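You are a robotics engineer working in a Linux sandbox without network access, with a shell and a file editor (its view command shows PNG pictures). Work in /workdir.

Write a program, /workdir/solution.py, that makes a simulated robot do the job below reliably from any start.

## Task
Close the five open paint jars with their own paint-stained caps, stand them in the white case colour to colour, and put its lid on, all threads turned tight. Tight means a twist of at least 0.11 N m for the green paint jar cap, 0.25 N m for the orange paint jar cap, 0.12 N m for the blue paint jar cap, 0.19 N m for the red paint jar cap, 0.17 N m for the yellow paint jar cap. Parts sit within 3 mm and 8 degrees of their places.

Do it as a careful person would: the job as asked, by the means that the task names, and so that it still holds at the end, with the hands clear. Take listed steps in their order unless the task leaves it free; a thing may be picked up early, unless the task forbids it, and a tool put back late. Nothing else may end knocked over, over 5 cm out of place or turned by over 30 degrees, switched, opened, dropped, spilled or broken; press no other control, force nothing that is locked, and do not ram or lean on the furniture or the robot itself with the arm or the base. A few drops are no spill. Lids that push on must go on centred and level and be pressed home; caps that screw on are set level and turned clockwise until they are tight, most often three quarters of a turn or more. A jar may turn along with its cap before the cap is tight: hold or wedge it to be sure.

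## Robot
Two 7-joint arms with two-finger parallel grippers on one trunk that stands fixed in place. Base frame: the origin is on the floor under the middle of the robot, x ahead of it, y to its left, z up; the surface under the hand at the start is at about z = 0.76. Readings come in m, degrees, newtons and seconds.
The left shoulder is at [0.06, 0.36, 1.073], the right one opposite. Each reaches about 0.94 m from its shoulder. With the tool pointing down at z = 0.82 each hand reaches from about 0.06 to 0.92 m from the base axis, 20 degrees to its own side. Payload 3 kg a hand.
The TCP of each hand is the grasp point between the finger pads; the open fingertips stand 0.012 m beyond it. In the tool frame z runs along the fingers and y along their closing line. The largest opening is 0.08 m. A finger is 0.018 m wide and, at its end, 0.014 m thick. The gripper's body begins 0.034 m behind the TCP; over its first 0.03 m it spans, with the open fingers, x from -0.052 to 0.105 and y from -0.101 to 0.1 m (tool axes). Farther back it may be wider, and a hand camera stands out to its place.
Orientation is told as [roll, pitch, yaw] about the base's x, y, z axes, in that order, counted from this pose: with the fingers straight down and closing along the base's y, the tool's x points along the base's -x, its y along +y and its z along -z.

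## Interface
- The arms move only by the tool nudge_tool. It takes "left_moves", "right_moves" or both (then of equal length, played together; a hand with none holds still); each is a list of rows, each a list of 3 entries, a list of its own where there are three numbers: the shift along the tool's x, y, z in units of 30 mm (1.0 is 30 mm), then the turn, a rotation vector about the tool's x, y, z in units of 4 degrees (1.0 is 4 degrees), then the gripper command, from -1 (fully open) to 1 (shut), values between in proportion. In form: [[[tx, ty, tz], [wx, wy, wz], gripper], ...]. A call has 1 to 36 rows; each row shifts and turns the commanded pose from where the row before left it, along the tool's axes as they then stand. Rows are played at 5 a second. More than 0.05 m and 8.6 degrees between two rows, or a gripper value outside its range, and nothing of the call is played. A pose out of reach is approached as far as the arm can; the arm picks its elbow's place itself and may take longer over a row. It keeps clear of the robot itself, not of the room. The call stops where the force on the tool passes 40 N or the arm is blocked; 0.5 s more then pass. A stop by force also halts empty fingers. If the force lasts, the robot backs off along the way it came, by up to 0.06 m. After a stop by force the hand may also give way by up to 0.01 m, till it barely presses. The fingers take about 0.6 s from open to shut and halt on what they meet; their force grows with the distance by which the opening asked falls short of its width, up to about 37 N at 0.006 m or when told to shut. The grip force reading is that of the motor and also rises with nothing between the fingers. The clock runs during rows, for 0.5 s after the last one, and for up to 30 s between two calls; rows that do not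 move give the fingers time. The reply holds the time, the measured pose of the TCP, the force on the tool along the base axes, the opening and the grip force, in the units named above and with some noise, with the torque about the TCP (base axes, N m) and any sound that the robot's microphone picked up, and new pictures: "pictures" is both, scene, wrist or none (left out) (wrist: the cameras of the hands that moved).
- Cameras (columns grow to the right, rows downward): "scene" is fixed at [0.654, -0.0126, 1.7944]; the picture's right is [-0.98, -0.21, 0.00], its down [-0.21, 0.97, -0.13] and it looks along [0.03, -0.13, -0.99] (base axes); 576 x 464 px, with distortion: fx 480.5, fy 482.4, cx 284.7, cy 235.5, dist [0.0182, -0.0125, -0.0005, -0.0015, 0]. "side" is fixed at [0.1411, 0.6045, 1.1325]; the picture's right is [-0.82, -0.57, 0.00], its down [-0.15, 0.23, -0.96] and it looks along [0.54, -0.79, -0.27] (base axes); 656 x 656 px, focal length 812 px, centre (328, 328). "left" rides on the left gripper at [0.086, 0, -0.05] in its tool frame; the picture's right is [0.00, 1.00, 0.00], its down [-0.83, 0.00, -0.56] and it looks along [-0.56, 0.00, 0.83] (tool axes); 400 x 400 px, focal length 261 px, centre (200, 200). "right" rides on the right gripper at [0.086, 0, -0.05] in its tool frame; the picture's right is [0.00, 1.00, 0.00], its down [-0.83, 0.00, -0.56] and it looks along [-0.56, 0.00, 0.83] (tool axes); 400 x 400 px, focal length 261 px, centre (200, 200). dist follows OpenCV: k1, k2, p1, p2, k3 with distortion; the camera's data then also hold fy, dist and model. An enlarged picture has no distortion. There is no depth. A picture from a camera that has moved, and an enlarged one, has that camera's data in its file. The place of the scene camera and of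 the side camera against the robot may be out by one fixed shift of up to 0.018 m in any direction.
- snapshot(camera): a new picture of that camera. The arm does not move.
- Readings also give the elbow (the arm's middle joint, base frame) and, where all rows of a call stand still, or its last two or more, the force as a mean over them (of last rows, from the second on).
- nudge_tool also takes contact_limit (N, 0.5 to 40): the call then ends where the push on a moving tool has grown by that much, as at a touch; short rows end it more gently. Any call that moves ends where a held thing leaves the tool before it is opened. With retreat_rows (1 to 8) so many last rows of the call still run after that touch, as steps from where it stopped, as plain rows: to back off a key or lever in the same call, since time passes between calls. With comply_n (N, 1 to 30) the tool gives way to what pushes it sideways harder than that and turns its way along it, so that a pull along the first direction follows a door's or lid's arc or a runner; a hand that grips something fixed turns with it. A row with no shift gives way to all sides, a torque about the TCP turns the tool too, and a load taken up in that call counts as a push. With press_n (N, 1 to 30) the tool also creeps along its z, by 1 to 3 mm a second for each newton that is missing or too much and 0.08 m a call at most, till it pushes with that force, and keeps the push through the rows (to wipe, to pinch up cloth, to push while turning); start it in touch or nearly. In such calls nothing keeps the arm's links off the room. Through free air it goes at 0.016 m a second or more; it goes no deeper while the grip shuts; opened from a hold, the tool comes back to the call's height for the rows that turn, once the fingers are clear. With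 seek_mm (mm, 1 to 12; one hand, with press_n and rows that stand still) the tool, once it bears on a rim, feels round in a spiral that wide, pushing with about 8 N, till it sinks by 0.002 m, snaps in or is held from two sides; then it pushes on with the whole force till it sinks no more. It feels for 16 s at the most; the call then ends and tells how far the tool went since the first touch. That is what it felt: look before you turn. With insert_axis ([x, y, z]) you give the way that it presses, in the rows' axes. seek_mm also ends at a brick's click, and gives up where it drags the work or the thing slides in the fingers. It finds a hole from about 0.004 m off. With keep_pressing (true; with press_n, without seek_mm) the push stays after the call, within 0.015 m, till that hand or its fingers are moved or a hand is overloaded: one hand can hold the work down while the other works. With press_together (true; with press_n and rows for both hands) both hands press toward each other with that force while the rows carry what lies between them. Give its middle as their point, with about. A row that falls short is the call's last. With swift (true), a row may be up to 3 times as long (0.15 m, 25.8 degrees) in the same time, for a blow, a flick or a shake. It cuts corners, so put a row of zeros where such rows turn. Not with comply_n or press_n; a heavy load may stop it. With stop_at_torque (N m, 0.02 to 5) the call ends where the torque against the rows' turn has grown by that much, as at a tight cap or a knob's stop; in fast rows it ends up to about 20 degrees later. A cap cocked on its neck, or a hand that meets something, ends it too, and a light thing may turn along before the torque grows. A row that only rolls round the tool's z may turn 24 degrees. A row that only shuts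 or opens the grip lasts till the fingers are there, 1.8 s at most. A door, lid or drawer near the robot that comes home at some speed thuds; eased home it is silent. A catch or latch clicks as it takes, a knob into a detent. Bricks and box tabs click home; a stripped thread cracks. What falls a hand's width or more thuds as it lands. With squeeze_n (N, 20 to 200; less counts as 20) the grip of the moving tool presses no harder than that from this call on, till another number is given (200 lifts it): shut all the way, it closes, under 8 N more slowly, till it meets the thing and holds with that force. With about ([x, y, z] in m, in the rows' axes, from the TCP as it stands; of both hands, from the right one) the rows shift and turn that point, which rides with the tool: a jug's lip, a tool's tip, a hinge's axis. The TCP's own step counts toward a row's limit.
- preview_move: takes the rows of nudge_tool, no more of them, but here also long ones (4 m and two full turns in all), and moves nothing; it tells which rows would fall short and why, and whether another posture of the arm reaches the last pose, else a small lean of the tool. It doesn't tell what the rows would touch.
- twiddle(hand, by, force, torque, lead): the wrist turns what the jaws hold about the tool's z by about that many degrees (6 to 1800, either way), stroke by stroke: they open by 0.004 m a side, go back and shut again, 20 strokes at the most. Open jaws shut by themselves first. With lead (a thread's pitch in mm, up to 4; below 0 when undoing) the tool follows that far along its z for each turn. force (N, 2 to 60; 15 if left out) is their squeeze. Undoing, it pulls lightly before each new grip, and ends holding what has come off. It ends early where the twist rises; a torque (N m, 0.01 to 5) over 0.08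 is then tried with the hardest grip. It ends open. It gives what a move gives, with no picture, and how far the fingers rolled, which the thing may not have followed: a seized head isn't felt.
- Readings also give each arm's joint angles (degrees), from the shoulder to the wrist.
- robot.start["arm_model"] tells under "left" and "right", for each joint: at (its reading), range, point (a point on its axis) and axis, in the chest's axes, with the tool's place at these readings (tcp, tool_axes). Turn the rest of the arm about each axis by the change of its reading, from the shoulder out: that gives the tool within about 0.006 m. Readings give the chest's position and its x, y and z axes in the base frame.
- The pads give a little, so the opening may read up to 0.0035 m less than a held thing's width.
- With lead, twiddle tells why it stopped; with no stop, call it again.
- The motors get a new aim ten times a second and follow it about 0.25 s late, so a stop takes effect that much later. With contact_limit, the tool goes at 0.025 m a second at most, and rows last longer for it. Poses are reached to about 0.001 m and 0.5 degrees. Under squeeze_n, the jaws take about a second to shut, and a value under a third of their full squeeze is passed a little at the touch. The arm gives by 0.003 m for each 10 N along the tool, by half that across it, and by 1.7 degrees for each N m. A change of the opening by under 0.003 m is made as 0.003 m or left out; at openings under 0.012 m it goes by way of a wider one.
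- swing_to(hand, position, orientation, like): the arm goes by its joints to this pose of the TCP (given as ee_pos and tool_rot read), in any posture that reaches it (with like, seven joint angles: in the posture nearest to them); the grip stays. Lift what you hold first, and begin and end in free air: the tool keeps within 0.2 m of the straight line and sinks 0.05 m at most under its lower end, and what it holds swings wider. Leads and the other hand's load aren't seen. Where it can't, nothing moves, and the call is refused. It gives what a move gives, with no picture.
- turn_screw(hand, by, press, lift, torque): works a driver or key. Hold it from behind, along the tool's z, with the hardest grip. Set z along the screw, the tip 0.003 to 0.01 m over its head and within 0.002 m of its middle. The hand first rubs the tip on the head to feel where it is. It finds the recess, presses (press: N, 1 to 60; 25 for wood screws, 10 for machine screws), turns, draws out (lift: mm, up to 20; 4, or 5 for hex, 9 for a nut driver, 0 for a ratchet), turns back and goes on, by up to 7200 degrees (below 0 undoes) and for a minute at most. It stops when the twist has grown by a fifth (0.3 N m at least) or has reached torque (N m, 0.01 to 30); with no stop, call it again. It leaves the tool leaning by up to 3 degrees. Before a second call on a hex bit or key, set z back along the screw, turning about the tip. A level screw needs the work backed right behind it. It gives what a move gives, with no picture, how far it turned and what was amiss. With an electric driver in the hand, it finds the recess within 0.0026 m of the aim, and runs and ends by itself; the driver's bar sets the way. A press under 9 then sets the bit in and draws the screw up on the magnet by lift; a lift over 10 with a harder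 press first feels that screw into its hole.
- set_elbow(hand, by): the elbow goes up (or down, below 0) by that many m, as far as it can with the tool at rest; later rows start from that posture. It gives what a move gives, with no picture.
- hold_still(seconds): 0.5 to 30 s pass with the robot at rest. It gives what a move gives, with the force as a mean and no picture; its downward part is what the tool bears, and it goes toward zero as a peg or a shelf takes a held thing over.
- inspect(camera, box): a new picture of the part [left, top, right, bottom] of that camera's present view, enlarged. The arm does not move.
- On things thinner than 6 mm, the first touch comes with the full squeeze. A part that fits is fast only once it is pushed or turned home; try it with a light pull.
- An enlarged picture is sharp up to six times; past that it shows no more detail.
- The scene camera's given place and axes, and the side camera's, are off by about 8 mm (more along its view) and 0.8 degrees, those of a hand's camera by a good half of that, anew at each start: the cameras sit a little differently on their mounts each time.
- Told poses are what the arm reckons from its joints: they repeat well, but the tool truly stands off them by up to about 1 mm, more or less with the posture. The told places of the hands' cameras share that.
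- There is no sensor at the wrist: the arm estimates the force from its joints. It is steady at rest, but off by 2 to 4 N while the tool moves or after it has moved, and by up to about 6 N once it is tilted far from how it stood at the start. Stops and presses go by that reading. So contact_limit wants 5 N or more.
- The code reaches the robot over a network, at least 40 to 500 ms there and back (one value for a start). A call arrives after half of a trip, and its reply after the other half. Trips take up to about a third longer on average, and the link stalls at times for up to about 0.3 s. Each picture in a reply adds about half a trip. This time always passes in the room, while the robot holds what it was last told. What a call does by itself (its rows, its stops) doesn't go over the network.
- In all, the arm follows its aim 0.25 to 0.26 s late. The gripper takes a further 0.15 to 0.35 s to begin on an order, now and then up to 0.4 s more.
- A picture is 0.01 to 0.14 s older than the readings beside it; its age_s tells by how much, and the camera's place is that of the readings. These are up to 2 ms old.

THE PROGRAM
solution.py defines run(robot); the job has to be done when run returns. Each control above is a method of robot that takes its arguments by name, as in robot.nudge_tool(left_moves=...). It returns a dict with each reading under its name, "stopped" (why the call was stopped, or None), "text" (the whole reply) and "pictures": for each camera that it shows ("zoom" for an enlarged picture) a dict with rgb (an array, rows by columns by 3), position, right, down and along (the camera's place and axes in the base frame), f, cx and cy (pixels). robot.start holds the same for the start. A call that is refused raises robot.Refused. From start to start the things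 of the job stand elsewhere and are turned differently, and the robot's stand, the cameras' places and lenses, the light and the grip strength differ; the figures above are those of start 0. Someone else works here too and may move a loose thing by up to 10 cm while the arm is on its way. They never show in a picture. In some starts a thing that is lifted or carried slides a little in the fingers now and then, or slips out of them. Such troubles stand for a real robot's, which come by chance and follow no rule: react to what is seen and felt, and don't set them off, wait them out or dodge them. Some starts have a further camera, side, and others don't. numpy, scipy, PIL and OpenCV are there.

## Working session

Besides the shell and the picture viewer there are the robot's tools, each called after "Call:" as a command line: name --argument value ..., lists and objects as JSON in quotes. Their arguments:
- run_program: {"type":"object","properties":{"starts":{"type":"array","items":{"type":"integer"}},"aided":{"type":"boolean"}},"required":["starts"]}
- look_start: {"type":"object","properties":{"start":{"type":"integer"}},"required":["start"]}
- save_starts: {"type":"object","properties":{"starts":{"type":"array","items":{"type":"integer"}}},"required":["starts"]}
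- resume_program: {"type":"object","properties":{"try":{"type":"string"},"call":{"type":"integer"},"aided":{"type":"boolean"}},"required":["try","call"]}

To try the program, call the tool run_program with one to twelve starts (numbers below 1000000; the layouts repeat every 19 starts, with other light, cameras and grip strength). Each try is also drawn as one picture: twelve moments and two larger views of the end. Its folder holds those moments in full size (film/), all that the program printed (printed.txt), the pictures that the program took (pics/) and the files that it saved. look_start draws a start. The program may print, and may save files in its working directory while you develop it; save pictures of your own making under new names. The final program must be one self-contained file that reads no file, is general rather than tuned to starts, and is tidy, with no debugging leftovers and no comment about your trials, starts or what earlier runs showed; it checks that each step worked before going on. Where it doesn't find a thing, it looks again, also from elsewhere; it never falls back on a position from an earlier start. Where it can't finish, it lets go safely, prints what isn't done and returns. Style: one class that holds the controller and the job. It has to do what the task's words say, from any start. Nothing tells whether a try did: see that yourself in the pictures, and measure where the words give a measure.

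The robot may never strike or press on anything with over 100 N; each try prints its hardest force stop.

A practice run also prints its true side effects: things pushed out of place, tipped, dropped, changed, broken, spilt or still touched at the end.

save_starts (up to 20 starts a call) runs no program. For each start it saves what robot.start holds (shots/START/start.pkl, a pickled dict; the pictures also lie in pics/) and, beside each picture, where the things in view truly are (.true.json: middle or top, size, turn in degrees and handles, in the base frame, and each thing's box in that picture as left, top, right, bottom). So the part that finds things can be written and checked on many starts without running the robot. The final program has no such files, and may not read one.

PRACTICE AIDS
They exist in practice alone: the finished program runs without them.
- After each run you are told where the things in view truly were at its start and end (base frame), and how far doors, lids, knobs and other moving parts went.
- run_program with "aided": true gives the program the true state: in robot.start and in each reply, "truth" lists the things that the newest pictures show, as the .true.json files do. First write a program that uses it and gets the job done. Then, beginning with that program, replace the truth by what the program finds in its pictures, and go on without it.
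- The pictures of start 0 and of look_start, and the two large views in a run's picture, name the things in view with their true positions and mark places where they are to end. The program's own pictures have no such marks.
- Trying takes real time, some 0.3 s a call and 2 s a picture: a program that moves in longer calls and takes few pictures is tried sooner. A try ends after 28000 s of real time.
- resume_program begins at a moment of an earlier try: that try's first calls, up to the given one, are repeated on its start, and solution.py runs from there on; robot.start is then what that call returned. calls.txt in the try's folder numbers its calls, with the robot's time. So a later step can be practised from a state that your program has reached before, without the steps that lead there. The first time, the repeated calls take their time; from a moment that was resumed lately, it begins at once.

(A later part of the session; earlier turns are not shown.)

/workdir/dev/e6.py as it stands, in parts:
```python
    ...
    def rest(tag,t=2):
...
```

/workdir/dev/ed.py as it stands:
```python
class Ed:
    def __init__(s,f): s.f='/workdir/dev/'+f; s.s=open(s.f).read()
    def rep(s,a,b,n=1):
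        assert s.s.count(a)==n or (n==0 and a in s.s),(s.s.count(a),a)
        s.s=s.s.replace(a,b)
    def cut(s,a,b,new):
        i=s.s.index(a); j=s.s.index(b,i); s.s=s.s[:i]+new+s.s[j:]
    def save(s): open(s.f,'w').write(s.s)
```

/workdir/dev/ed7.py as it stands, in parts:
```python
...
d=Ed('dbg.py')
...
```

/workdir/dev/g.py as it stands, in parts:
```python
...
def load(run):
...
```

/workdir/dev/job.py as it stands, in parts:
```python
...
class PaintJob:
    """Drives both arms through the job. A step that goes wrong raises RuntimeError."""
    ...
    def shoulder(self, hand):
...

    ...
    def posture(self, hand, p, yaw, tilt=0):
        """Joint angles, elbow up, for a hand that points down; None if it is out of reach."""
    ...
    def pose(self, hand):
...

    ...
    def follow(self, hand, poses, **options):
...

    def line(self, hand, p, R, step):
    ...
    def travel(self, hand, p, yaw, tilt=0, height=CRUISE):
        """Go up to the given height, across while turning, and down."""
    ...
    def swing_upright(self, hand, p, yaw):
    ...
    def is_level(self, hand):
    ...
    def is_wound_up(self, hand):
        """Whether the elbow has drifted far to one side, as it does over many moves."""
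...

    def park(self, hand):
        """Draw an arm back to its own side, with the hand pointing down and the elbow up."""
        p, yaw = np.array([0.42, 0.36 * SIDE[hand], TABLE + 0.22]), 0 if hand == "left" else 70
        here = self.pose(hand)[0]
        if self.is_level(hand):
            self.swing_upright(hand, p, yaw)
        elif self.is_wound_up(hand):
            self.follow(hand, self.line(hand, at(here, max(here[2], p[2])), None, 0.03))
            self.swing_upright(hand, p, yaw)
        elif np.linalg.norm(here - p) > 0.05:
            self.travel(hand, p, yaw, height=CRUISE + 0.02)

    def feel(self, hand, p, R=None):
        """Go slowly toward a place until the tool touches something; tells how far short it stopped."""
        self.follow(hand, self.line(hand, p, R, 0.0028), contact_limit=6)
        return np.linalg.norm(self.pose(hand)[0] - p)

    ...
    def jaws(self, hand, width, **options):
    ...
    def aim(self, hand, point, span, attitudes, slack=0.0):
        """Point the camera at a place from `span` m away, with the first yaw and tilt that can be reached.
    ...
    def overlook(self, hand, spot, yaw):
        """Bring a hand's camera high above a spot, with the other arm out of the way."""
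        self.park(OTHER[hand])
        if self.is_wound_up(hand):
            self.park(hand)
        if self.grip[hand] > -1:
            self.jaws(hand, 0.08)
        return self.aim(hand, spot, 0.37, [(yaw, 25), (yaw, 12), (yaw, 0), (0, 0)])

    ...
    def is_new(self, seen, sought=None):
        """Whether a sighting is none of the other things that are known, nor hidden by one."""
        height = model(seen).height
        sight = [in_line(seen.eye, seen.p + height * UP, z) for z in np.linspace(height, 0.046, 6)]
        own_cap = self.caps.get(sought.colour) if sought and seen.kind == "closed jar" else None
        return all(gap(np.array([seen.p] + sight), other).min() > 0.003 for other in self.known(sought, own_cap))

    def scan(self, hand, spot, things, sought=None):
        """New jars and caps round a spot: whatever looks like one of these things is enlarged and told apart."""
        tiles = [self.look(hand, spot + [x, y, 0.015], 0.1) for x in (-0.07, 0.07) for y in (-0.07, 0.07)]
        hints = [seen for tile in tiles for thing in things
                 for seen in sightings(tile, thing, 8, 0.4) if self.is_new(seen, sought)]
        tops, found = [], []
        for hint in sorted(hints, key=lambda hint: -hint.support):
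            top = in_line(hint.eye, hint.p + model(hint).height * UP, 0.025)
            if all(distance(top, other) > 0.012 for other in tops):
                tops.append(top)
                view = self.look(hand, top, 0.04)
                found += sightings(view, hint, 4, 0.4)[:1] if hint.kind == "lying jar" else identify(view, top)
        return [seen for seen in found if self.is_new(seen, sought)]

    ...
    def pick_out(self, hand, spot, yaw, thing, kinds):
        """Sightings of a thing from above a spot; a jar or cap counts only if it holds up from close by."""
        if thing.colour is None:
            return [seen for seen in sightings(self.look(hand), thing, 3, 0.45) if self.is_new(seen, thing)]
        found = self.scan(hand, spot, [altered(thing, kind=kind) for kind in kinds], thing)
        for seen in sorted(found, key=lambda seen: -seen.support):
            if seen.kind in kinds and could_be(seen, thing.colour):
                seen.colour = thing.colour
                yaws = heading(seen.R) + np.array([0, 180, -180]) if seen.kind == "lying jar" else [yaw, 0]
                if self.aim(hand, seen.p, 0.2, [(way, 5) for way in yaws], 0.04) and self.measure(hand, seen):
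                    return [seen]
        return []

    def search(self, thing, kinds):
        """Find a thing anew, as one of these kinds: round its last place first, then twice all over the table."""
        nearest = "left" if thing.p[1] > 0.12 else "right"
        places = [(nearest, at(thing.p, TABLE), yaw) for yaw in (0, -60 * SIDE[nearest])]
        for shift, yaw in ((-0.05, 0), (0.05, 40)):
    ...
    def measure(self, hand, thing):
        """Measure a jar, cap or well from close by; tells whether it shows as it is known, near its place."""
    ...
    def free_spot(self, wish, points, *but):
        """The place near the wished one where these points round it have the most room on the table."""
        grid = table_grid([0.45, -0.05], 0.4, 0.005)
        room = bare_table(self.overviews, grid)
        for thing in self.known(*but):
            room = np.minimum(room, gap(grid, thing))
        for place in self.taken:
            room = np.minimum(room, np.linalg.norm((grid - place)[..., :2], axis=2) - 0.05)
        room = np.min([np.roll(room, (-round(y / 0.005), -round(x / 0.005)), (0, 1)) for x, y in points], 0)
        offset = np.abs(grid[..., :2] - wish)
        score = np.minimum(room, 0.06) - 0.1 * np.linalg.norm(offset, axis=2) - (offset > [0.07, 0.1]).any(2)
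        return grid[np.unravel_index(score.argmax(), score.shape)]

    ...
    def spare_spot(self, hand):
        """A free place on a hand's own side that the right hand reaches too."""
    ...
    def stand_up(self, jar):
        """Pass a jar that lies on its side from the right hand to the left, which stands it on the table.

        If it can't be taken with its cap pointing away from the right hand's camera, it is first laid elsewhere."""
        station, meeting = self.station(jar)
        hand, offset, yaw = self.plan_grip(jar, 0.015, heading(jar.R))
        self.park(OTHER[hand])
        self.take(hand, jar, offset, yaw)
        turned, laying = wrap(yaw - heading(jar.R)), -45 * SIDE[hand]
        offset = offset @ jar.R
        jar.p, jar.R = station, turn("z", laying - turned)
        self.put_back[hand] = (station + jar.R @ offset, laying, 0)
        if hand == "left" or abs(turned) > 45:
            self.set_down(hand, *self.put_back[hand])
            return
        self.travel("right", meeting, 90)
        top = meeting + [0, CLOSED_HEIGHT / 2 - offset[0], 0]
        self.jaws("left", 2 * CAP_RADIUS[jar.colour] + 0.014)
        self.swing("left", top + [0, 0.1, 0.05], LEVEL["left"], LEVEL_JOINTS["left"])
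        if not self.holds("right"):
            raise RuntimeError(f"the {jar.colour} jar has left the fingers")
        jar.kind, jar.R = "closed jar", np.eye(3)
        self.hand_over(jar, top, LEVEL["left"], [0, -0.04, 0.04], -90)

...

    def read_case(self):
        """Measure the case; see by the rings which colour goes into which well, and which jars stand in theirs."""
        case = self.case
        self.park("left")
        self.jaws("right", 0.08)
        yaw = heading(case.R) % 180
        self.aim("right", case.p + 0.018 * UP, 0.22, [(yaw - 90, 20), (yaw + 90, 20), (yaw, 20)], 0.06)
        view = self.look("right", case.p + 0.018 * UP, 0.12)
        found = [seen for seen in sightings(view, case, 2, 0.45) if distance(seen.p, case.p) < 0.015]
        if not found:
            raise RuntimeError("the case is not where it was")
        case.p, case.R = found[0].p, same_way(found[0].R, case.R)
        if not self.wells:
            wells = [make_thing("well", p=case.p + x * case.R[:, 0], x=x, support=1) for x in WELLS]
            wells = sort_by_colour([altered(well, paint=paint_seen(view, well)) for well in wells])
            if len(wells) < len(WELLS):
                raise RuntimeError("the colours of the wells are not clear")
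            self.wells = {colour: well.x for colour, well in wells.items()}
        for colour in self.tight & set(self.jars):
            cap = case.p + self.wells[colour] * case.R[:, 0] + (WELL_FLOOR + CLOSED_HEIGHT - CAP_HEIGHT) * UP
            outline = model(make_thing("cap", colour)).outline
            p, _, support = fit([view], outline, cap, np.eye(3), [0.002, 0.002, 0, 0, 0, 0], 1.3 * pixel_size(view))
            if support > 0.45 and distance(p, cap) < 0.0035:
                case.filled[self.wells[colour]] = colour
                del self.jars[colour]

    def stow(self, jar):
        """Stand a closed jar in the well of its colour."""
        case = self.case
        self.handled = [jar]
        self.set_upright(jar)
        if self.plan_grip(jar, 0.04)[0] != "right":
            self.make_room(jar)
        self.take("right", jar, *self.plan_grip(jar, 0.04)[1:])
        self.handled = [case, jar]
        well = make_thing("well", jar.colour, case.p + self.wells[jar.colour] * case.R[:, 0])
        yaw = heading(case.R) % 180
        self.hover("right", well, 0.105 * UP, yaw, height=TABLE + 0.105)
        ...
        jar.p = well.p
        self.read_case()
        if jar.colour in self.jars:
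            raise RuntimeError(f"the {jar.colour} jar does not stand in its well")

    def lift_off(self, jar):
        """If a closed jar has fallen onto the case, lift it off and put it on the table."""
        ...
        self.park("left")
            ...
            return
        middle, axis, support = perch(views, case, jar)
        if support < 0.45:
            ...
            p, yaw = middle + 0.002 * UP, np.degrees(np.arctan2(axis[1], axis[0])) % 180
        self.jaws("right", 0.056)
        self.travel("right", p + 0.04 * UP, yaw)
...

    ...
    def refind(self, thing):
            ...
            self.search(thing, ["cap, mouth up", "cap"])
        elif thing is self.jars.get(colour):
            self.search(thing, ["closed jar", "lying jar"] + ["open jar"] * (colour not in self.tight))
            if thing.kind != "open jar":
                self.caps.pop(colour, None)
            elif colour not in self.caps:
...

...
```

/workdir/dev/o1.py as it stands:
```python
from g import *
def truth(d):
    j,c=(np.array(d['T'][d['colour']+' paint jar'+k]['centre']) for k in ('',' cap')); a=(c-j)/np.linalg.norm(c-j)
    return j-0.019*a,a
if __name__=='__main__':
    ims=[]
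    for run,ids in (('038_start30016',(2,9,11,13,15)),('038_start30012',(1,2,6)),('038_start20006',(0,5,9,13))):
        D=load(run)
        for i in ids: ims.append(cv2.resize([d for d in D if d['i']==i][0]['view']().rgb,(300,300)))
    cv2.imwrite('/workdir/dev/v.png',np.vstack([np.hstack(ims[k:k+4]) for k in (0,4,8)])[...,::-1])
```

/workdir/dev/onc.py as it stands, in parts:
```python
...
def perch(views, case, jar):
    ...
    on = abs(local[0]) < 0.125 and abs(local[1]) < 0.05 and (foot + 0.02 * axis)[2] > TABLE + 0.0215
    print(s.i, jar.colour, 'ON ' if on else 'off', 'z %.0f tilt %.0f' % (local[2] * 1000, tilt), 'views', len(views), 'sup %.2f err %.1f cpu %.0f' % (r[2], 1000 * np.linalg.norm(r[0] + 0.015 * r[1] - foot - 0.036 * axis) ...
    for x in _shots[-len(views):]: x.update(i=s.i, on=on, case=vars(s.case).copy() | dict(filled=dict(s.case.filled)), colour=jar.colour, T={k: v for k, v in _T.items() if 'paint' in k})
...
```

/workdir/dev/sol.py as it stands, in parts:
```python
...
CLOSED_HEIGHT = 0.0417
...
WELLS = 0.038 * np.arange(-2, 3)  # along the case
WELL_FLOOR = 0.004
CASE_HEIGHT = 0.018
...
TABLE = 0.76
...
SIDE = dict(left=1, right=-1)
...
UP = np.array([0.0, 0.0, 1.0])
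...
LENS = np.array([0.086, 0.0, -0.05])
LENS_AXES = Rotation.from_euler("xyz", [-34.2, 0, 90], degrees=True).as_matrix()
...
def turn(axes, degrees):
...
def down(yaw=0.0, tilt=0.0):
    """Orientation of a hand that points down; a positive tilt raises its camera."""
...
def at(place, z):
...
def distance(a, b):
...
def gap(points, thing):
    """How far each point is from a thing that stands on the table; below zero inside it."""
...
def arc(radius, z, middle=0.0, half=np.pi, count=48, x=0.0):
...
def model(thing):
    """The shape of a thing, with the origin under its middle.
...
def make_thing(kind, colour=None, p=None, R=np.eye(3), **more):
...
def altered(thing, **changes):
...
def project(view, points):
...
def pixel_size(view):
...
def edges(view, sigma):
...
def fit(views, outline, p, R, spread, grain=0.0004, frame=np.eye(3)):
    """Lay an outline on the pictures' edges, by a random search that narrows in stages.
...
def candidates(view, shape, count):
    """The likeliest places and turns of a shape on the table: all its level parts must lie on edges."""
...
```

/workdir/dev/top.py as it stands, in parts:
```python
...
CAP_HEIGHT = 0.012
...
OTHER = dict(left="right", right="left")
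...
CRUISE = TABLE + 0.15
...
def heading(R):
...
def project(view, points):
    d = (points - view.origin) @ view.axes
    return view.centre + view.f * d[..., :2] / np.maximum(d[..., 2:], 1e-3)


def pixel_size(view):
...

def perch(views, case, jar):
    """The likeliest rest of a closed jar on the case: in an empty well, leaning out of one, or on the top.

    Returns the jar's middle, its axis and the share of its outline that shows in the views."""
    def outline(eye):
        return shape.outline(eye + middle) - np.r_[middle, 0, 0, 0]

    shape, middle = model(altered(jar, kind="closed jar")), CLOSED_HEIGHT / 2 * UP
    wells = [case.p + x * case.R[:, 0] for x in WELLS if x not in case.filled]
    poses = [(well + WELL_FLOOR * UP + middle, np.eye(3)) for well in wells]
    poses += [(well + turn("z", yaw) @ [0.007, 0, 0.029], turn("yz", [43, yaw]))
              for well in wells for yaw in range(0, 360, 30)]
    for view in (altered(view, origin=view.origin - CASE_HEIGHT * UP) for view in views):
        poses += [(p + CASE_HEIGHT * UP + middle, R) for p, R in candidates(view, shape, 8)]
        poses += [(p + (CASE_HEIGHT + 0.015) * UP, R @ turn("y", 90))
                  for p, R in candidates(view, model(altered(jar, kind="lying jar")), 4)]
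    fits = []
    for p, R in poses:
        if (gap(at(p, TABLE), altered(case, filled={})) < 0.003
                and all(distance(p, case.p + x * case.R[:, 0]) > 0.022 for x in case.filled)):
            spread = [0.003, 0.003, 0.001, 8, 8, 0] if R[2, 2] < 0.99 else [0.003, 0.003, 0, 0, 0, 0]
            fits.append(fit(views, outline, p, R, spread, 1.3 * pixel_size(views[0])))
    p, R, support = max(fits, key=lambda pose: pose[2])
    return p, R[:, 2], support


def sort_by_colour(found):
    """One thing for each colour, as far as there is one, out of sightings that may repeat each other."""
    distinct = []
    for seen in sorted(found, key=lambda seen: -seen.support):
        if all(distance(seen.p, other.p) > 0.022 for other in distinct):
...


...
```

```bash
cd /workdir/dev; ls ../shots | head -3; cat > r1.py <<'EOF'
from g import *
import glob
st=pickle.load(open(sorted(glob.glob('/workdir/shots/*/start.pkl'))[0],'rb'))
j=PaintJob(SimpleNamespace(start=st))
print(j.arms['right']['range'])
pt=np.array([0.332,-0.235,TABLE])
for hand in SIDE:
  for yaw in (-160,-70,20,110,200):
    p=pt-down(yaw,5)@(0.2*LENS_AXES[:,2]+LENS)
    print(hand,yaw,p,j.posture(hand,p,yaw,5), j.posture(hand,pt+0.02*UP,yaw),j.posture(hand,pt+0.15*UP,yaw))
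for z in (0.02,0.12,0.17):
  print('z',z)
  for x in np.arange(0.16,0.46,0.03):
    print('%.2f'%x,''.join(str(sum(j.posture('right',np.array([x,y,TABLE+z]),yaw) is not None for yaw in (0,45,90,135))) for y in np.arange(-0.7,0.2,0.03)))
EOF
python r1.py
```

```text
0
1
10
[[-164.0, 164.0], [-99.0, 99.0], [-164.0, 164.0], [6.0, 174.0], [-164.0, 164.0], [-33.0, 179.0], [-209.0, 119.0]]
left -160 [ 0.35 -0.23  0.88] [ 67.13  31.92  -2.44 103.29  -5.26  44.49 -91.2 ] [ 65.43  42.54   0.   101.61   0.    35.84 -94.57] [ 65.43  28.74   0.   102.88   0.    48.38 -94.57]
left -70 [ 0.33 -0.22  0.88] [ 65.56  31.45  -0.17 102.71  -0.39  50.82  -4.34] [ 65.43  42.53   0.   101.62   0.    35.83  -4.57] [ 65.43  28.73   0.   102.89   0.    48.37  -4.57]
left 20 [ 0.32 -0.24  0.88] [ 63.74  31.83   2.41 103.23   5.21  45.43  82.12] [ 65.43  42.53   0.01 101.63  -0.    35.83  85.43] [ 65.43  28.73   0.   102.89   0.    48.37  85.43]
left 110 [ 0.34 -0.25  0.88] None None None
left 200 [ 0.35 -0.23  0.88] None None None
right -160 [ 0.35 -0.23  0.88] None None None
right -70 [ 0.33 -0.22  0.88] None None None
right 20 [ 0.32 -0.24  0.88] None None None
right 110 [ 0.34 -0.25  0.88] None None None
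right 200 [ 0.35 -0.23  0.88] None None None
z 0.02
0.16 330000000000000000000044444444
0.19 330000000000000000000444444444
0.22 444000000000000000000444444444
0.25 444400000000000000004444444444
0.28 444400000000000000044444444444
0.31 444444000000000000444444444444
0.34 444444400000000024444444444444
0.37 444444444400044444444444444444
0.40 444444444444444444444444444444
0.43 444444444444444444444444444444
0.46 444444444444444444444444444444
z 0.12
0.16 300000000000000000000044444444
0.19 330000000000000000000044444444
0.22 440000000000000000000444444444
0.25 444000000000000000000444444444
0.28 444400000000000000004444444444
0.31 444440000000000000044444444444
0.34 444444000000000000444444444444
0.37 444444440000000444444444444444
0.40 444444444444444444444444444444
0.43 444444444444444444444444444444
0.46 444444444444444444444444444444
z 0.17
0.16 330000000000000000000044444444
0.19 330000000000000000000044444444
0.22 444000000000000000000444444444
0.25 444000000000000000004444444444
0.28 444400000000000000004444444444
0.31 444440000000000000344444444444
0.34 444444400000000004444444444444
0.37 444444444000002444444444444444
0.40 444444444444444444444444444444
0.43 444444444444444444444444444444
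0.46 444444444444444444444444444444
```

```bash
cd /workdir/dev; cat top.py job.py > sol.py; cat > o4.py <<'EOF'
from o1 import *
ims=[]
for run in ('039_start30016','039_start30011','039_start20003','039_start20009','038_start30016','038_start30012','038_start20006'):
    D=load(run)
    for i in sorted({d['i'] for d in D}):
        ds=[d for d in D if d['i']==i][:3]; d=ds[0]; foot,a=truth(d); case=SimpleNamespace(**d['case'])
        tilt=np.degrees(np.arccos(a[2])); mid=foot+CLOSED_HEIGHT/2*a
        if 5<tilt and mid[2]>TABLE+0.0215:
            w=min((case.p+x*case.R[:,0] for x in WELLS),key=lambda w:distance(w,foot if tilt<90 else foot+0.04*a)); h=np.degrees(np.arctan2(a[1],a[0]))
            print(run[-5:],i,'tilt %.0f'%tilt,((mid-w)@turn('z',h)*1000).round(1))
        if (run[-5:],i) in (('30016',8),('30011',5),('30011',9),('20009',20)) and run[:3]=='039': ims.append(np.hstack([x['view']().rgb for x in ds]))
cv2.imwrite('v.png',np.vstack(ims)[...,::-1])
EOF
python o4.py | sort -k4 -n
```

```text
20006 14 tilt 34 [ 6.7  0.5 28.5]
30012 7 tilt 35 [ 5.5 -0.4 28.5]
20009 13 tilt 37 [ 7.4 -0.9 29.5]
20009 9 tilt 37 [ 6.1 -0.7 28.5]
30012 2 tilt 37 [ 7.6  0.6 29.5]
30016 9 tilt 38 [ 6.5  0.9 28.5]
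20003 3 tilt 39 [ 5.5 -0.  28.4]
30012 12 tilt 40 [ 6.8 -2.  28.4]
30012 5 tilt 40 [ 6.2 -1.4 28.4]
20009 15 tilt 42 [ 8.8  0.3 29.4]
30016 21 tilt 42 [ 7.5 -0.5 29.4]
20003 1 tilt 43 [ 8.2  0.  29.4]
20006 19 tilt 43 [ 7.8 -0.2 29.4]
20006 7 tilt 43 [ 7.   0.5 29.4]
30011 14 tilt 43 [ 8.1  0.9 29.3]
30012 1 tilt 44 [ 7.9  0.8 29.3]
30016 12 tilt 44 [ 7.9 -0.1 29.3]
30016 13 tilt 44 [ 8.3  0.7 29.3]
20009 17 tilt 45 [ 7.8 -0.2 29.3]
20009 19 tilt 45 [ 6.3 -0.  29.3]
30016 16 tilt 45 [ 6.4  1.8 29.3]
30016 14 tilt 46 [ 7.  -1.5 29.3]
20006 5 tilt 48 [ 7.7  0.7 29.2]
20009 14 tilt 48 [ 7.4  0.5 29.2]
30016 9 tilt 48 [ 8.5  1.2 29.2]
20009 1 tilt 49 [ 8.3  0.  29.2]
20009 21 tilt 49 [ 8.2 -1.1 29.2]
30012 10 tilt 49 [ 7.5 -0.7 29.2]
20006 0 tilt 50 [ 7.1 -0.  29.2]
30016 19 tilt 51 [ 8.3 -0.8 29.2]
20006 18 tilt 52 [ 8.1  1.3 29.1]
30011 5 tilt 52 [ 6.7 -0.9 29.1]
30016 4 tilt 53 [ 7.7 -1.9 29.1]
30016 5 tilt 53 [ 7.3  2.5 29.1]
20009 11 tilt 54 [ 7.6 -0.6 29.1]
20009 12 tilt 55 [ 7.2  2.  29.1]
20009 10 tilt 59 [ 7.6  1.3 29. ]
30016 8 tilt 69 [ 7.  -1.5 28.7]
30016 15 tilt 90 [-16.7   4.7  32. ]
30016 21 tilt 100 [-8.   1.  31.7]
20009 20 tilt 112 [-7.   0.9 30.3]
```

View /workdir/dev/v.png

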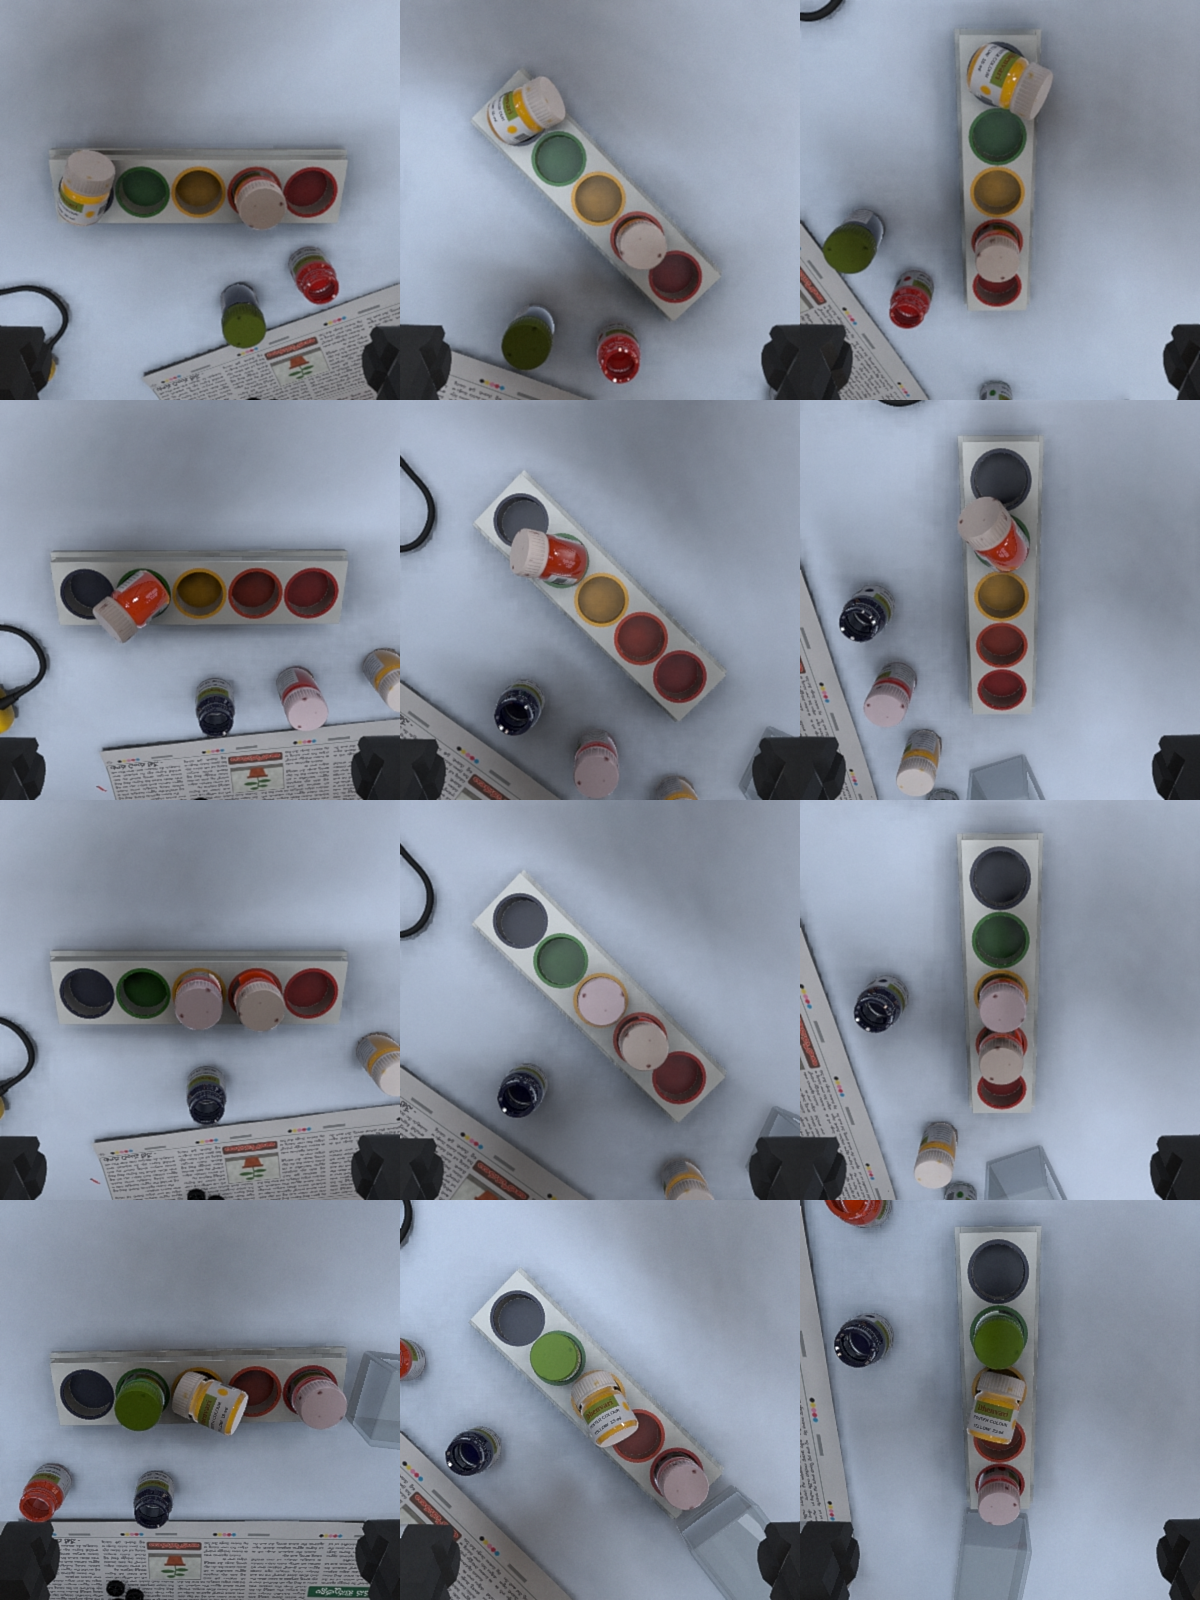

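```bash
cd /workdir/dev; cat > o5.py <<'EOF'
from o1 import *
def allfits(views, case, jar, mask):
    def outline(eye):
        return shape.outline(eye + middle) - np.r_[middle, 0, 0, 0]
    shape, middle = model(altered(jar, kind="closed jar")), CLOSED_HEIGHT / 2 * UP
    wells = [case.p + x * case.R[:, 0] for x in WELLS if x not in case.filled]
    poses = [(well + WELL_FLOOR * UP + middle, np.eye(3)) for well in wells]
    poses += [(well + turn("z", yaw) @ [0.0075 if lean<90 else -0.0075, 0, 0.0293], turn("yz", [lean, yaw])) for well in wells for yaw in range(0, 360, 24) for lean in (42,60,112)]
    for view in (altered(view, origin=view.origin - CASE_HEIGHT * UP) for view in views):
        poses += [(p + CASE_HEIGHT * UP + middle, R) for p, R in candidates(view, shape, 8)]
        poses += [(p + (CASE_HEIGHT + 0.015) * UP, R @ turn("y", 90)) for p, R in candidates(view, model(altered(jar, kind="lying jar")), 4)]
    if mask:
        for view in views:
            keep=np.ones_like(view.valid)
            rings=[(project(view,well+arc(r,z)[:,:3])*8).astype(np.int32) for well in wells for r,z in ((0.0159,CASE_HEIGHT),(0.0182,CASE_HEIGHT))]
            cv2.polylines(keep,rings,True,0,3,shift=3)
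            edges(view,1); view.cache={'thin':view.cache['thin']*keep[...,None]}
    fits = []
    for p, R in poses:
        if (gap(at(p, TABLE), altered(case, filled={})) < 0.003 and all(distance(p, case.p + x * case.R[:, 0]) > 0.022 for x in case.filled)):
            spread = [0.002, 0.002, 0.001, 7, 7, 0] if R[2, 2] < 0.99 else [0.003, 0.003, 0, 0, 0, 0]
            fits.append(fit(views, outline, p, R, spread, 1.3 * pixel_size(views[0])))
    return fits
if __name__=='__main__':
  mask=int(sys.argv[1]); out={}
  for run in ('039_start30011','039_start30016','039_start20003','039_start20009'):
    D=load(run)
    for i in sorted({d['i'] for d in D}):
        ds=[d for d in D if d['i']==i][:3]; d=ds[0]; foot,a=truth(d); case=SimpleNamespace(**d['case']); jar=make_thing('closed jar',d['colour'])
        tilt=np.degrees(np.arccos(a[2]))
        if d['on'] and tilt<5 and foot[2]>TABLE+0.01 and i%3: continue
        if run=='039_start30011' and i>=9: case.filled.pop(0.0,None)
        t=time.process_time(); F=allfits([x['view']() for x in ds],case,jar,mask); out[run,i]=F
        err=[np.linalg.norm(p-foot-0.021*a) for p,R,s in F]
        good=max([x[2] for x,e in zip(F,err) if e<0.005],default=0); bad=max([(x[2],np.degrees(np.arccos(x[1][2,2])),(x[0][2]-TABLE)*1e3) for x,e in zip(F,err) if e>=0.009],default=0)
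        print(run[-5:],i,d['on'],'tilt %3.0f good %.2f'%(tilt,good),'bad %.2f (tilt %.0f z %.0f)'%bad,'cpu %.0f'%(time.process_time()-t),flush=True)
  pickle.dump(out,open(f'o5_{mask}.pkl','wb'))
EOF
(OMP_NUM_THREADS=1 python o5.py 0 > a.txt 2>&1 &); OMP_NUM_THREADS=1 timeout 570 python o5.py 1 > b.txt 2>&1; paste a.txt b.txt | cut -c1-170
```

```text
30011 3 True tilt   0 good 0.68 bad 0.52 (tilt 142 z 29) cpu 17	30011 3 True tilt   0 good 0.53 bad 0.21 (tilt 38 z 29) cpu 18
30011 4 False tilt  90 good 0.00 bad 0.54 (tilt 143 z 29) cpu 17	30011 4 False tilt  90 good 0.00 bad 0.31 (tilt 84 z 33) cpu 17
30011 5 True tilt  52 good 0.51 bad 0.54 (tilt 31 z 29) cpu 17	30011 5 True tilt  52 good 0.24 bad 0.20 (tilt 49 z 30) cpu 18
30011 6 False tilt  90 good 0.00 bad 0.55 (tilt 25 z 29) cpu 17	30011 6 False tilt  90 good 0.00 bad 0.24 (tilt 85 z 33) cpu 17
30011 9 True tilt   0 good 0.66 bad 0.58 (tilt 0 z 39) cpu 14	30011 9 True tilt   0 good 0.32 bad 0.24 (tilt 0 z 39) cpu 14
30011 12 True tilt   0 good 0.72 bad 0.50 (tilt 0 z 25) cpu 14	30011 12 True tilt   0 good 0.49 bad 0.25 (tilt 34 z 30) cpu 14
30011 14 True tilt  43 good 0.66 bad 0.50 (tilt 24 z 29) cpu 15	30011 14 True tilt  43 good 0.32 bad 0.30 (tilt 86 z 33) cpu 15
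30016 3 True tilt   0 good 0.67 bad 0.48 (tilt 26 z 29) cpu 17	30016 3 True tilt   0 good 0.59 bad 0.28 (tilt 86 z 33) cpu 18
30016 4 True tilt  53 good 0.57 bad 0.48 (tilt 20 z 29) cpu 18	30016 4 True tilt  53 good 0.34 bad 0.20 (tilt 0 z 39) cpu 18
30016 5 True tilt  53 good 0.58 bad 0.49 (tilt 29 z 29) cpu 18	30016 5 True tilt  53 good 0.34 bad 0.27 (tilt 84 z 33) cpu 19
30016 6 False tilt  90 good 0.00 bad 0.48 (tilt 19 z 29) cpu 18	30016 6 False tilt  90 good 0.00 bad 0.15 (tilt 0 z 39) cpu 19
30016 8 True tilt  69 good 0.56 bad 0.48 (tilt 142 z 29) cpu 15	30016 8 True tilt  69 good 0.40 bad 0.27 (tilt 0 z 39) cpu 16
30016 9 True tilt  48 good 0.58 bad 0.44 (tilt 26 z 29) cpu 16	30016 9 True tilt  48 good 0.31 bad 0.28 (tilt 87 z 33) cpu 16
30016 10 False tilt  90 good 0.00 bad 0.48 (tilt 23 z 29) cpu 15	30016 10 False tilt  90 good 0.00 bad 0.26 (tilt 83 z 33) cpu 15
30016 12 True tilt  44 good 0.64 bad 0.48 (tilt 25 z 29) cpu 15	30016 12 True tilt  44 good 0.32 bad 0.27 (tilt 0 z 39) cpu 15
30016 15 True tilt   0 good 0.72 bad 0.48 (tilt 34 z 30) cpu 12	30016 15 True tilt   0 good 0.63 bad 0.29 (tilt 27 z 29) cpu 12
30016 16 True tilt  45 good 0.64 bad 0.48 (tilt 148 z 29) cpu 12	30016 16 True tilt  45 good 0.36 bad 0.26 (tilt 0 z 39) cpu 12
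30016 17 False tilt  87 good 0.00 bad 0.49 (tilt 141 z 29) cpu 12	30016 17 False tilt  87 good 0.00 bad 0.25 (tilt 86 z 33) cpu 12
30016 18 True tilt   0 good 0.70 bad 0.53 (tilt 25 z 30) cpu 12	30016 18 True tilt   0 good 0.54 bad 0.36 (tilt 0 z 25) cpu 12
30016 19 True tilt  51 good 0.51 bad 0.42 (tilt 27 z 29) cpu 12	30016 19 True tilt  51 good 0.32 bad 0.24 (tilt 85 z 33) cpu 12
30016 21 True tilt 100 good 0.46 bad 0.54 (tilt 148 z 29) cpu 12	30016 21 True tilt 100 good 0.33 bad 0.25 (tilt 84 z 33) cpu 12
20003 1 True tilt  43 good 0.70 bad 0.50 (tilt 25 z 29) cpu 18	20003 1 True tilt  43 good 0.35 bad 0.27 (tilt 0 z 39) cpu 19
20003 3 True tilt  39 good 0.66 bad 0.55 (tilt 29 z 29) cpu 18	20003 3 True tilt  39 good 0.37 bad 0.34 (tilt 0 z 39) cpu 20
20003 6 False tilt  90 good 0.00 bad 0.51 (tilt 142 z 29) cpu 18	20003 6 False tilt  90 good 0.00 bad 0.25 (tilt 84 z 33) cpu 18
20009 1 True tilt  49 good 0.63 bad 0.49 (tilt 25 z 29) cpu 19	20009 1 True tilt  49 good 0.34 bad 0.22 (tilt 0 z 39) cpu 19
20009 3 False tilt  90 good 0.00 bad 0.47 (tilt 33 z 29) cpu 19	20009 3 False tilt  90 good 0.00 bad 0.18 (tilt 34 z 30) cpu 20
20009 6 True tilt   0 good 0.75 bad 0.50 (tilt 143 z 29) cpu 19	20009 6 True tilt   0 good 0.67 bad 0.46 (tilt 0 z 25) cpu 19
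20009 9 True tilt  37 good 0.73 bad 0.48 (tilt 33 z 29) cpu 16	20009 9 True tilt  37 good 0.41 bad 0.30 (tilt 0 z 39) cpu 15
20009 10 True tilt  59 good 0.64 bad 0.46 (tilt 27 z 29) cpu 15	20009 10 True tilt  59 good 0.34 bad 0.24 (tilt 86 z 33) cpu 15
20009 11 True tilt  54 good 0.62 bad 0.49 (tilt 32 z 29) cpu 15	20009 11 True tilt  54 good 0.35 bad 0.28 (tilt 86 z 33) cpu 15
20009 12 True tilt  55 good 0.64 bad 0.49 (tilt 24 z 29) cpu 15	20009 12 True tilt  55 good 0.37 bad 0.22 (tilt 0 z 39) cpu 15
20009 13 True tilt  37 good 0.67 bad 0.47 (tilt 26 z 29) cpu 15	20009 13 True tilt  37 good 0.36 bad 0.29 (tilt 0 z 39) cpu 15
20009 14 True tilt  48 good 0.65 bad 0.46 (tilt 27 z 29) cpu 15	20009 14 True tilt  48 good 0.35 bad 0.22 (tilt 85 z 33) cpu 15
20009 15 True tilt  42 good 0.61 bad 0.47 (tilt 27 z 28) cpu 12	20009 15 True tilt  42 good 0.34 bad 0.23 (tilt 0 z 39) cpu 12
20009 17 True tilt  45 good 0.65 bad 0.48 (tilt 25 z 29) cpu 12	20009 17 True tilt  45 good 0.36 bad 0.26 (tilt 0 z 39) cpu 12
20009 18 True tilt   0 good 0.72 bad 0.48 (tilt 29 z 29) cpu 12	20009 18 True tilt   0 good 0.58 bad 0.23 (tilt 40 z 29) cpu 12
```

```bash
cd /workdir/dev; sleep 45; ls -la o5_*.pkl; cat > o6.py <<'EOF'
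from o1 import *
out=pickle.load(open('o5_0.pkl','rb')); Ds={}
for (run,i),F in out.items():
    D=Ds.setdefault(run,None) or load(run); Ds[run]=D
    d=[d for d in D if d['i']==i][0]; foot,a=truth(d); tilt=np.degrees(np.arccos(a[2]))
    F=[x for x in F if x[1][2,2]>0.9999 or -0.5<x[1][2,2]<0.82]
    err=[np.linalg.norm(p-foot-0.021*a) for p,R,s in F]
    good=max([x[2] for x,e in zip(F,err) if e<0.005],default=0); bad=max([(x[2],np.degrees(np.arccos(x[1][2,2])),(x[0][2]-TABLE)*1e3,e*1e3) for x,e in zip(F,err) if e>=0.009],default=0)
    print(run[-5:],i,d['on'],'tilt %3.0f good %.2f'%(tilt,good),'bad %.2f (tilt %.0f z %.0f err %.0f)'%bad,'!' if good<bad[0]+0.03 and d['on'] else '')
EOF
python o6.py
```

```text
-rw-r--r-- 1 agent agent 1400783 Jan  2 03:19 o5_0.pkl
30011 3 True tilt   0 good 0.68 bad 0.48 (tilt 38 z 29 err 128) 
30011 4 False tilt  90 good 0.00 bad 0.50 (tilt 0 z 25 err 83) 
30011 5 True tilt  52 good 0.51 bad 0.49 (tilt 37 z 29 err 115) !
30011 6 False tilt  90 good 0.00 bad 0.51 (tilt 0 z 25 err 117) 
30011 9 True tilt   0 good 0.66 bad 0.58 (tilt 0 z 39 err 14) 
30011 12 True tilt   0 good 0.72 bad 0.50 (tilt 0 z 25 err 53) 
30011 14 True tilt  43 good 0.66 bad 0.48 (tilt 0 z 25 err 72) 
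30016 3 True tilt   0 good 0.67 bad 0.42 (tilt 36 z 29 err 37) 
30016 4 True tilt  53 good 0.57 bad 0.40 (tilt 0 z 25 err 47) 
30016 5 True tilt  53 good 0.58 bad 0.47 (tilt 35 z 29 err 35) 
30016 6 False tilt  90 good 0.00 bad 0.43 (tilt 37 z 28 err 169) 
30016 8 True tilt  69 good 0.56 bad 0.40 (tilt 0 z 25 err 71) 
30016 9 True tilt  48 good 0.58 bad 0.37 (tilt 39 z 29 err 38) 
30016 10 False tilt  90 good 0.00 bad 0.40 (tilt 0 z 25 err 91) 
30016 12 True tilt  44 good 0.64 bad 0.40 (tilt 0 z 25 err 68) 
30016 15 True tilt   0 good 0.72 bad 0.47 (tilt 36 z 29 err 12) 
30016 16 True tilt  45 good 0.64 bad 0.39 (tilt 40 z 28 err 111) 
30016 17 False tilt  87 good 0.00 bad 0.41 (tilt 0 z 25 err 108) 
30016 18 True tilt   0 good 0.70 bad 0.41 (tilt 38 z 29 err 12) 
30016 19 True tilt  51 good 0.51 bad 0.38 (tilt 0 z 25 err 120) 
30016 21 True tilt 100 good 0.46 bad 0.40 (tilt 41 z 29 err 135) 
20003 1 True tilt  43 good 0.70 bad 0.47 (tilt 0 z 25 err 44) 
20003 3 True tilt  39 good 0.66 bad 0.47 (tilt 35 z 29 err 109) 
20003 6 False tilt  90 good 0.00 bad 0.48 (tilt 0 z 25 err 203) 
20009 1 True tilt  49 good 0.63 bad 0.44 (tilt 40 z 28 err 36) 
20009 3 False tilt  90 good 0.00 bad 0.41 (tilt 40 z 29 err 142) 
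20009 6 True tilt   0 good 0.75 bad 0.43 (tilt 35 z 30 err 12) 
20009 9 True tilt  37 good 0.73 bad 0.44 (tilt 0 z 39 err 11) 
20009 10 True tilt  59 good 0.64 bad 0.42 (tilt 0 z 25 err 69) 
20009 11 True tilt  54 good 0.62 bad 0.46 (tilt 36 z 29 err 105) 
20009 12 True tilt  55 good 0.64 bad 0.42 (tilt 0 z 25 err 81) 
20009 13 True tilt  37 good 0.67 bad 0.42 (tilt 0 z 25 err 71) 
20009 14 True tilt  48 good 0.65 bad 0.44 (tilt 0 z 25 err 69) 
20009 15 True tilt  42 good 0.61 bad 0.45 (tilt 36 z 29 err 115) 
20009 17 True tilt  45 good 0.65 bad 0.43 (tilt 35 z 29 err 33) 
20009 18 True tilt   0 good 0.72 bad 0.46 (tilt 36 z 29 err 101) 
20009 19 True tilt  45 good 0.69 bad 0.37 (tilt 0 z 25 err 110) 
20009 20 True tilt 112 good 0.53 bad 0.37 (tilt 58 z 29 err 22) 
20009 21 True tilt  49 good 0.57 bad 0.38 (tilt 0 z 25 err 115) 
```

```bash
cd /workdir/dev; cat > ed14.py <<'EOF'
from ed import Ed
e=Ed('top.py')
e.cut('def perch(views, case, jar):','def sort_by_colour',
'''def perch(views, case, jar):
    """The likeliest rest of a closed jar on the case: in an empty well, leaning out of one, or on the top.

    Returns the place where it is best gripped, its axis and the share of its outline that shows in the views."""
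    def outline(eye):
        return shape.outline(eye + middle) - np.r_[middle, 0, 0, 0]

    shape, middle = model(altered(jar, kind="closed jar")), CLOSED_HEIGHT / 2 * UP
    wells = [case.p + x * case.R[:, 0] for x in WELLS if x not in case.filled]
    poses = [(well + WELL_FLOOR * UP + middle, np.eye(3)) for well in wells]
    poses += [(well + turn("z", yaw) @ [0.0075 * np.sign(90 - lean), 0, 0.0293], turn("yz", [lean, yaw]))
              for well in wells for yaw in range(0, 360, 24) for lean in (42, 60, 112)]
    for view in (altered(view, origin=view.origin - CASE_HEIGHT * UP) for view in views):
        poses += [(p + CASE_HEIGHT * UP + middle, R) for p, R in candidates(view, shape, 8)]
        poses += [(p + (CASE_HEIGHT + 0.015) * UP, R @ turn("y", 90))
                  for p, R in candidates(view, model(altered(jar, kind="lying jar")), 4)]
    rests = []
    for p, R in poses:
        upright = R[2, 2] == 1
        if gap(at(p, TABLE), altered(case, filled={})) < 0.003:
            spread = [0.003, 0.003, 0, 0, 0, 0] if upright else [0.002, 0.002, 0.001, 7, 7, 0]
            p, R, support = fit(views, outline, p, R, spread, 1.3 * pixel_size(views[0]))
            grip = p + 0.002 * UP + (0.015 * R[:, 2] + 0.002 * UP) * (R[2, 2] > 0.4)
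            clear = all(abs((grip - case.p) @ case.R[:, 0] - x) > 0.025 for x in case.filled)
            if clear and (upright or -0.5 < R[2, 2] < 0.82):
                rests.append((grip, R[:, 2], support))
    return max(rests, key=lambda rest: rest[2])


''')
e.save()
e=Ed('job.py')
e.cut('        middle, axis, support = perch(views, case, jar)','        self.jaws("right", 0.056)',
'''        p, axis, support = perch(views, case, jar)
        if support < 0.45:
            return
        if axis[2] < 0.4:
            yaw = np.degrees(np.arctan2(axis[1], axis[0])) % 180
''')
# park: farther out while the other hand works on this side
e.cut('    def park(self, hand):','    def feel(self',
'''    def park(self, hand, work=(0, 0)):
        """Draw an arm back to its own side, clear of where the other one is to work; hand down and elbow up."""
        aside = np.clip(SIDE[hand] * work[1] + 0.3, 0.36, 0.66)
        p, yaw = np.array([0.42, aside * SIDE[hand], TABLE + 0.22]), 0 if hand == "left" else 70
        here = self.pose(hand)[0]
        if self.is_level(hand):
            self.swing_upright(hand, p, yaw)
        elif self.is_wound_up(hand):
            self.follow(hand, self.line(hand, at(here, max(here[2], p[2])), None, 0.03))
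            self.swing_upright(hand, p, yaw)
        elif np.linalg.norm((here - p)[::2]) > 0.05 or SIDE[hand] * here[1] < aside - 0.05:
            self.travel(hand, p, yaw, height=CRUISE + 0.02)

''')
e.rep('''                yaws = heading(seen.R) + np.array([0, 180, -180]) if seen.kind == "lying jar" else [yaw, 0]
                if self.aim(hand, seen.p, 0.2, [(way, 5) for way in yaws], 0.04) and self.measure(hand, seen):
                    return [seen]
        return []
''','''                yaws = heading(seen.R) + np.array([0, 180, -180]) if seen.kind == "lying jar" else [yaw, 0]
                for looking in (hand, OTHER[hand]):
                    self.park(OTHER[looking], seen.p)
                    if self.aim(looking, seen.p, 0.2, [(way, 5) for way in yaws], 0.04):
                        if self.measure(looking, seen):
                            return [seen]
                        break
        return []
''')
e.rep('''        self.park(OTHER[hand])
        spot = self.spare_spot(hand)''','''        self.park(OTHER[hand], jar.p)
        spot = self.spare_spot(hand)''')
e.rep('''heading(jar.R))
        self.park(OTHER[hand])
''','''heading(jar.R))
        self.park(OTHER[hand], jar.p)
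''')
e.rep('''        for place in self.taken:
            room = np.minimum(room, np.linalg.norm((grid - place)[..., :2], axis=2) - 0.05)
''','''        for place in self.taken:
            room = np.minimum(room, distance(grid.T, place).T - 0.05)
''')
e.rep('''        score = np.minimum(room, 0.06) - 0.1 * np.linalg.norm(offset, axis=2) - (offset > [0.07, 0.1]).any(2)
''','''        barred = (offset > [0.07, 0.1]).any(2) | (distance(grid.T, self.shoulder("right")).T < 0.37)
        score = np.minimum(room, 0.06) - 0.1 * np.linalg.norm(offset, axis=2) - barred
''')
e.cut('    def read_case(self):','        case = self.case\n        self.park("left")','''    def read_case(self):
        """Measure the case, and see by the rings which colour goes into which well; returns the view of it."""
''')
e.cut('        for colour in self.tight & set(self.jars):','    def stow(self, jar):','        return view\n\n')
e.rep('''        self.read_case()
        if jar.colour in self.jars:
            raise RuntimeError(f"the {jar.colour} jar does not stand in its well")
''','''        view = self.read_case()
        cap = case.p + self.wells[jar.colour] * case.R[:, 0] + (WELL_FLOOR + CLOSED_HEIGHT - CAP_HEIGHT) * UP
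        seen, _, support = fit([view], model(make_thing("cap", jar.colour)).outline, cap, np.eye(3),
                               [0.002, 0.002, 0, 0, 0, 0], 1.3 * pixel_size(view))
        if support < 0.45 or distance(seen, cap) > 0.0035:
            raise RuntimeError(f"the {jar.colour} jar does not stand in its well")
        case.filled[self.wells[jar.colour]] = jar.colour
        del self.jars[jar.colour]
''')
e.rep('''        elif thing is self.jars.get(colour):
            self.search(''','''        elif thing is self.jars.get(colour):
            if colour not in self.caps and self.case is not None:
                self.lift_off(thing)
            self.search(''')
e.save()
EOF
python ed14.py; grep -n "def refind" -A22 job.py; grep -n "def attempt" -A14 job.py
```

```text
926:    def refind(self, thing):
927-        colour = thing.colour
928-        if thing is self.caps.get(colour):
929-            self.search(thing, ["cap, mouth up", "cap"])
930-        elif thing is self.jars.get(colour):
931-            if colour not in self.caps and self.case is not None:
932-                self.lift_off(thing)
933-            self.search(thing, ["closed jar", "lying jar"] + ["open jar"] * (colour not in self.tight))
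934-            if thing.kind != "open jar":
935-                self.caps.pop(colour, None)
936-            elif colour not in self.caps:
937-                self.caps[colour] = make_thing("cap", colour, thing.p)
938-                self.refind(self.caps[colour])
939-        elif thing is self.case:
940-            self.search(thing, ["case"])
941-            if self.jars:
942-                self.read_case()
943-
944-    def close_jars(self):
945-        self.tries = {colour: 8 for colour in self.jars if colour in self.caps}
946-        while colours := [colour for colour, left in self.tries.items() if left > 0 and colour not in self.tight]:
947-            self.handled = []
948-            if not self.attempt(self.close_jar, colours):
914:    def attempt(self, step, *args):
915-        """Do a step; after a mishap, clear the hands and find the things that it handled anew."""
916-        if any(map(self.holds, SIDE)):
917-            return False
918-        if self.try_step(step, *args):
919-            return True
920-        any(self.try_step(self.clear_hands) for _ in range(3))
921-        if not any(map(self.holds, SIDE)):
922-            for thing in self.handled:
923-                self.try_step(self.refind, thing)
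924-        return False
925-
926-    def refind(self, thing):
927-        colour = thing.colour
928-        if thing is self.caps.get(colour):
```

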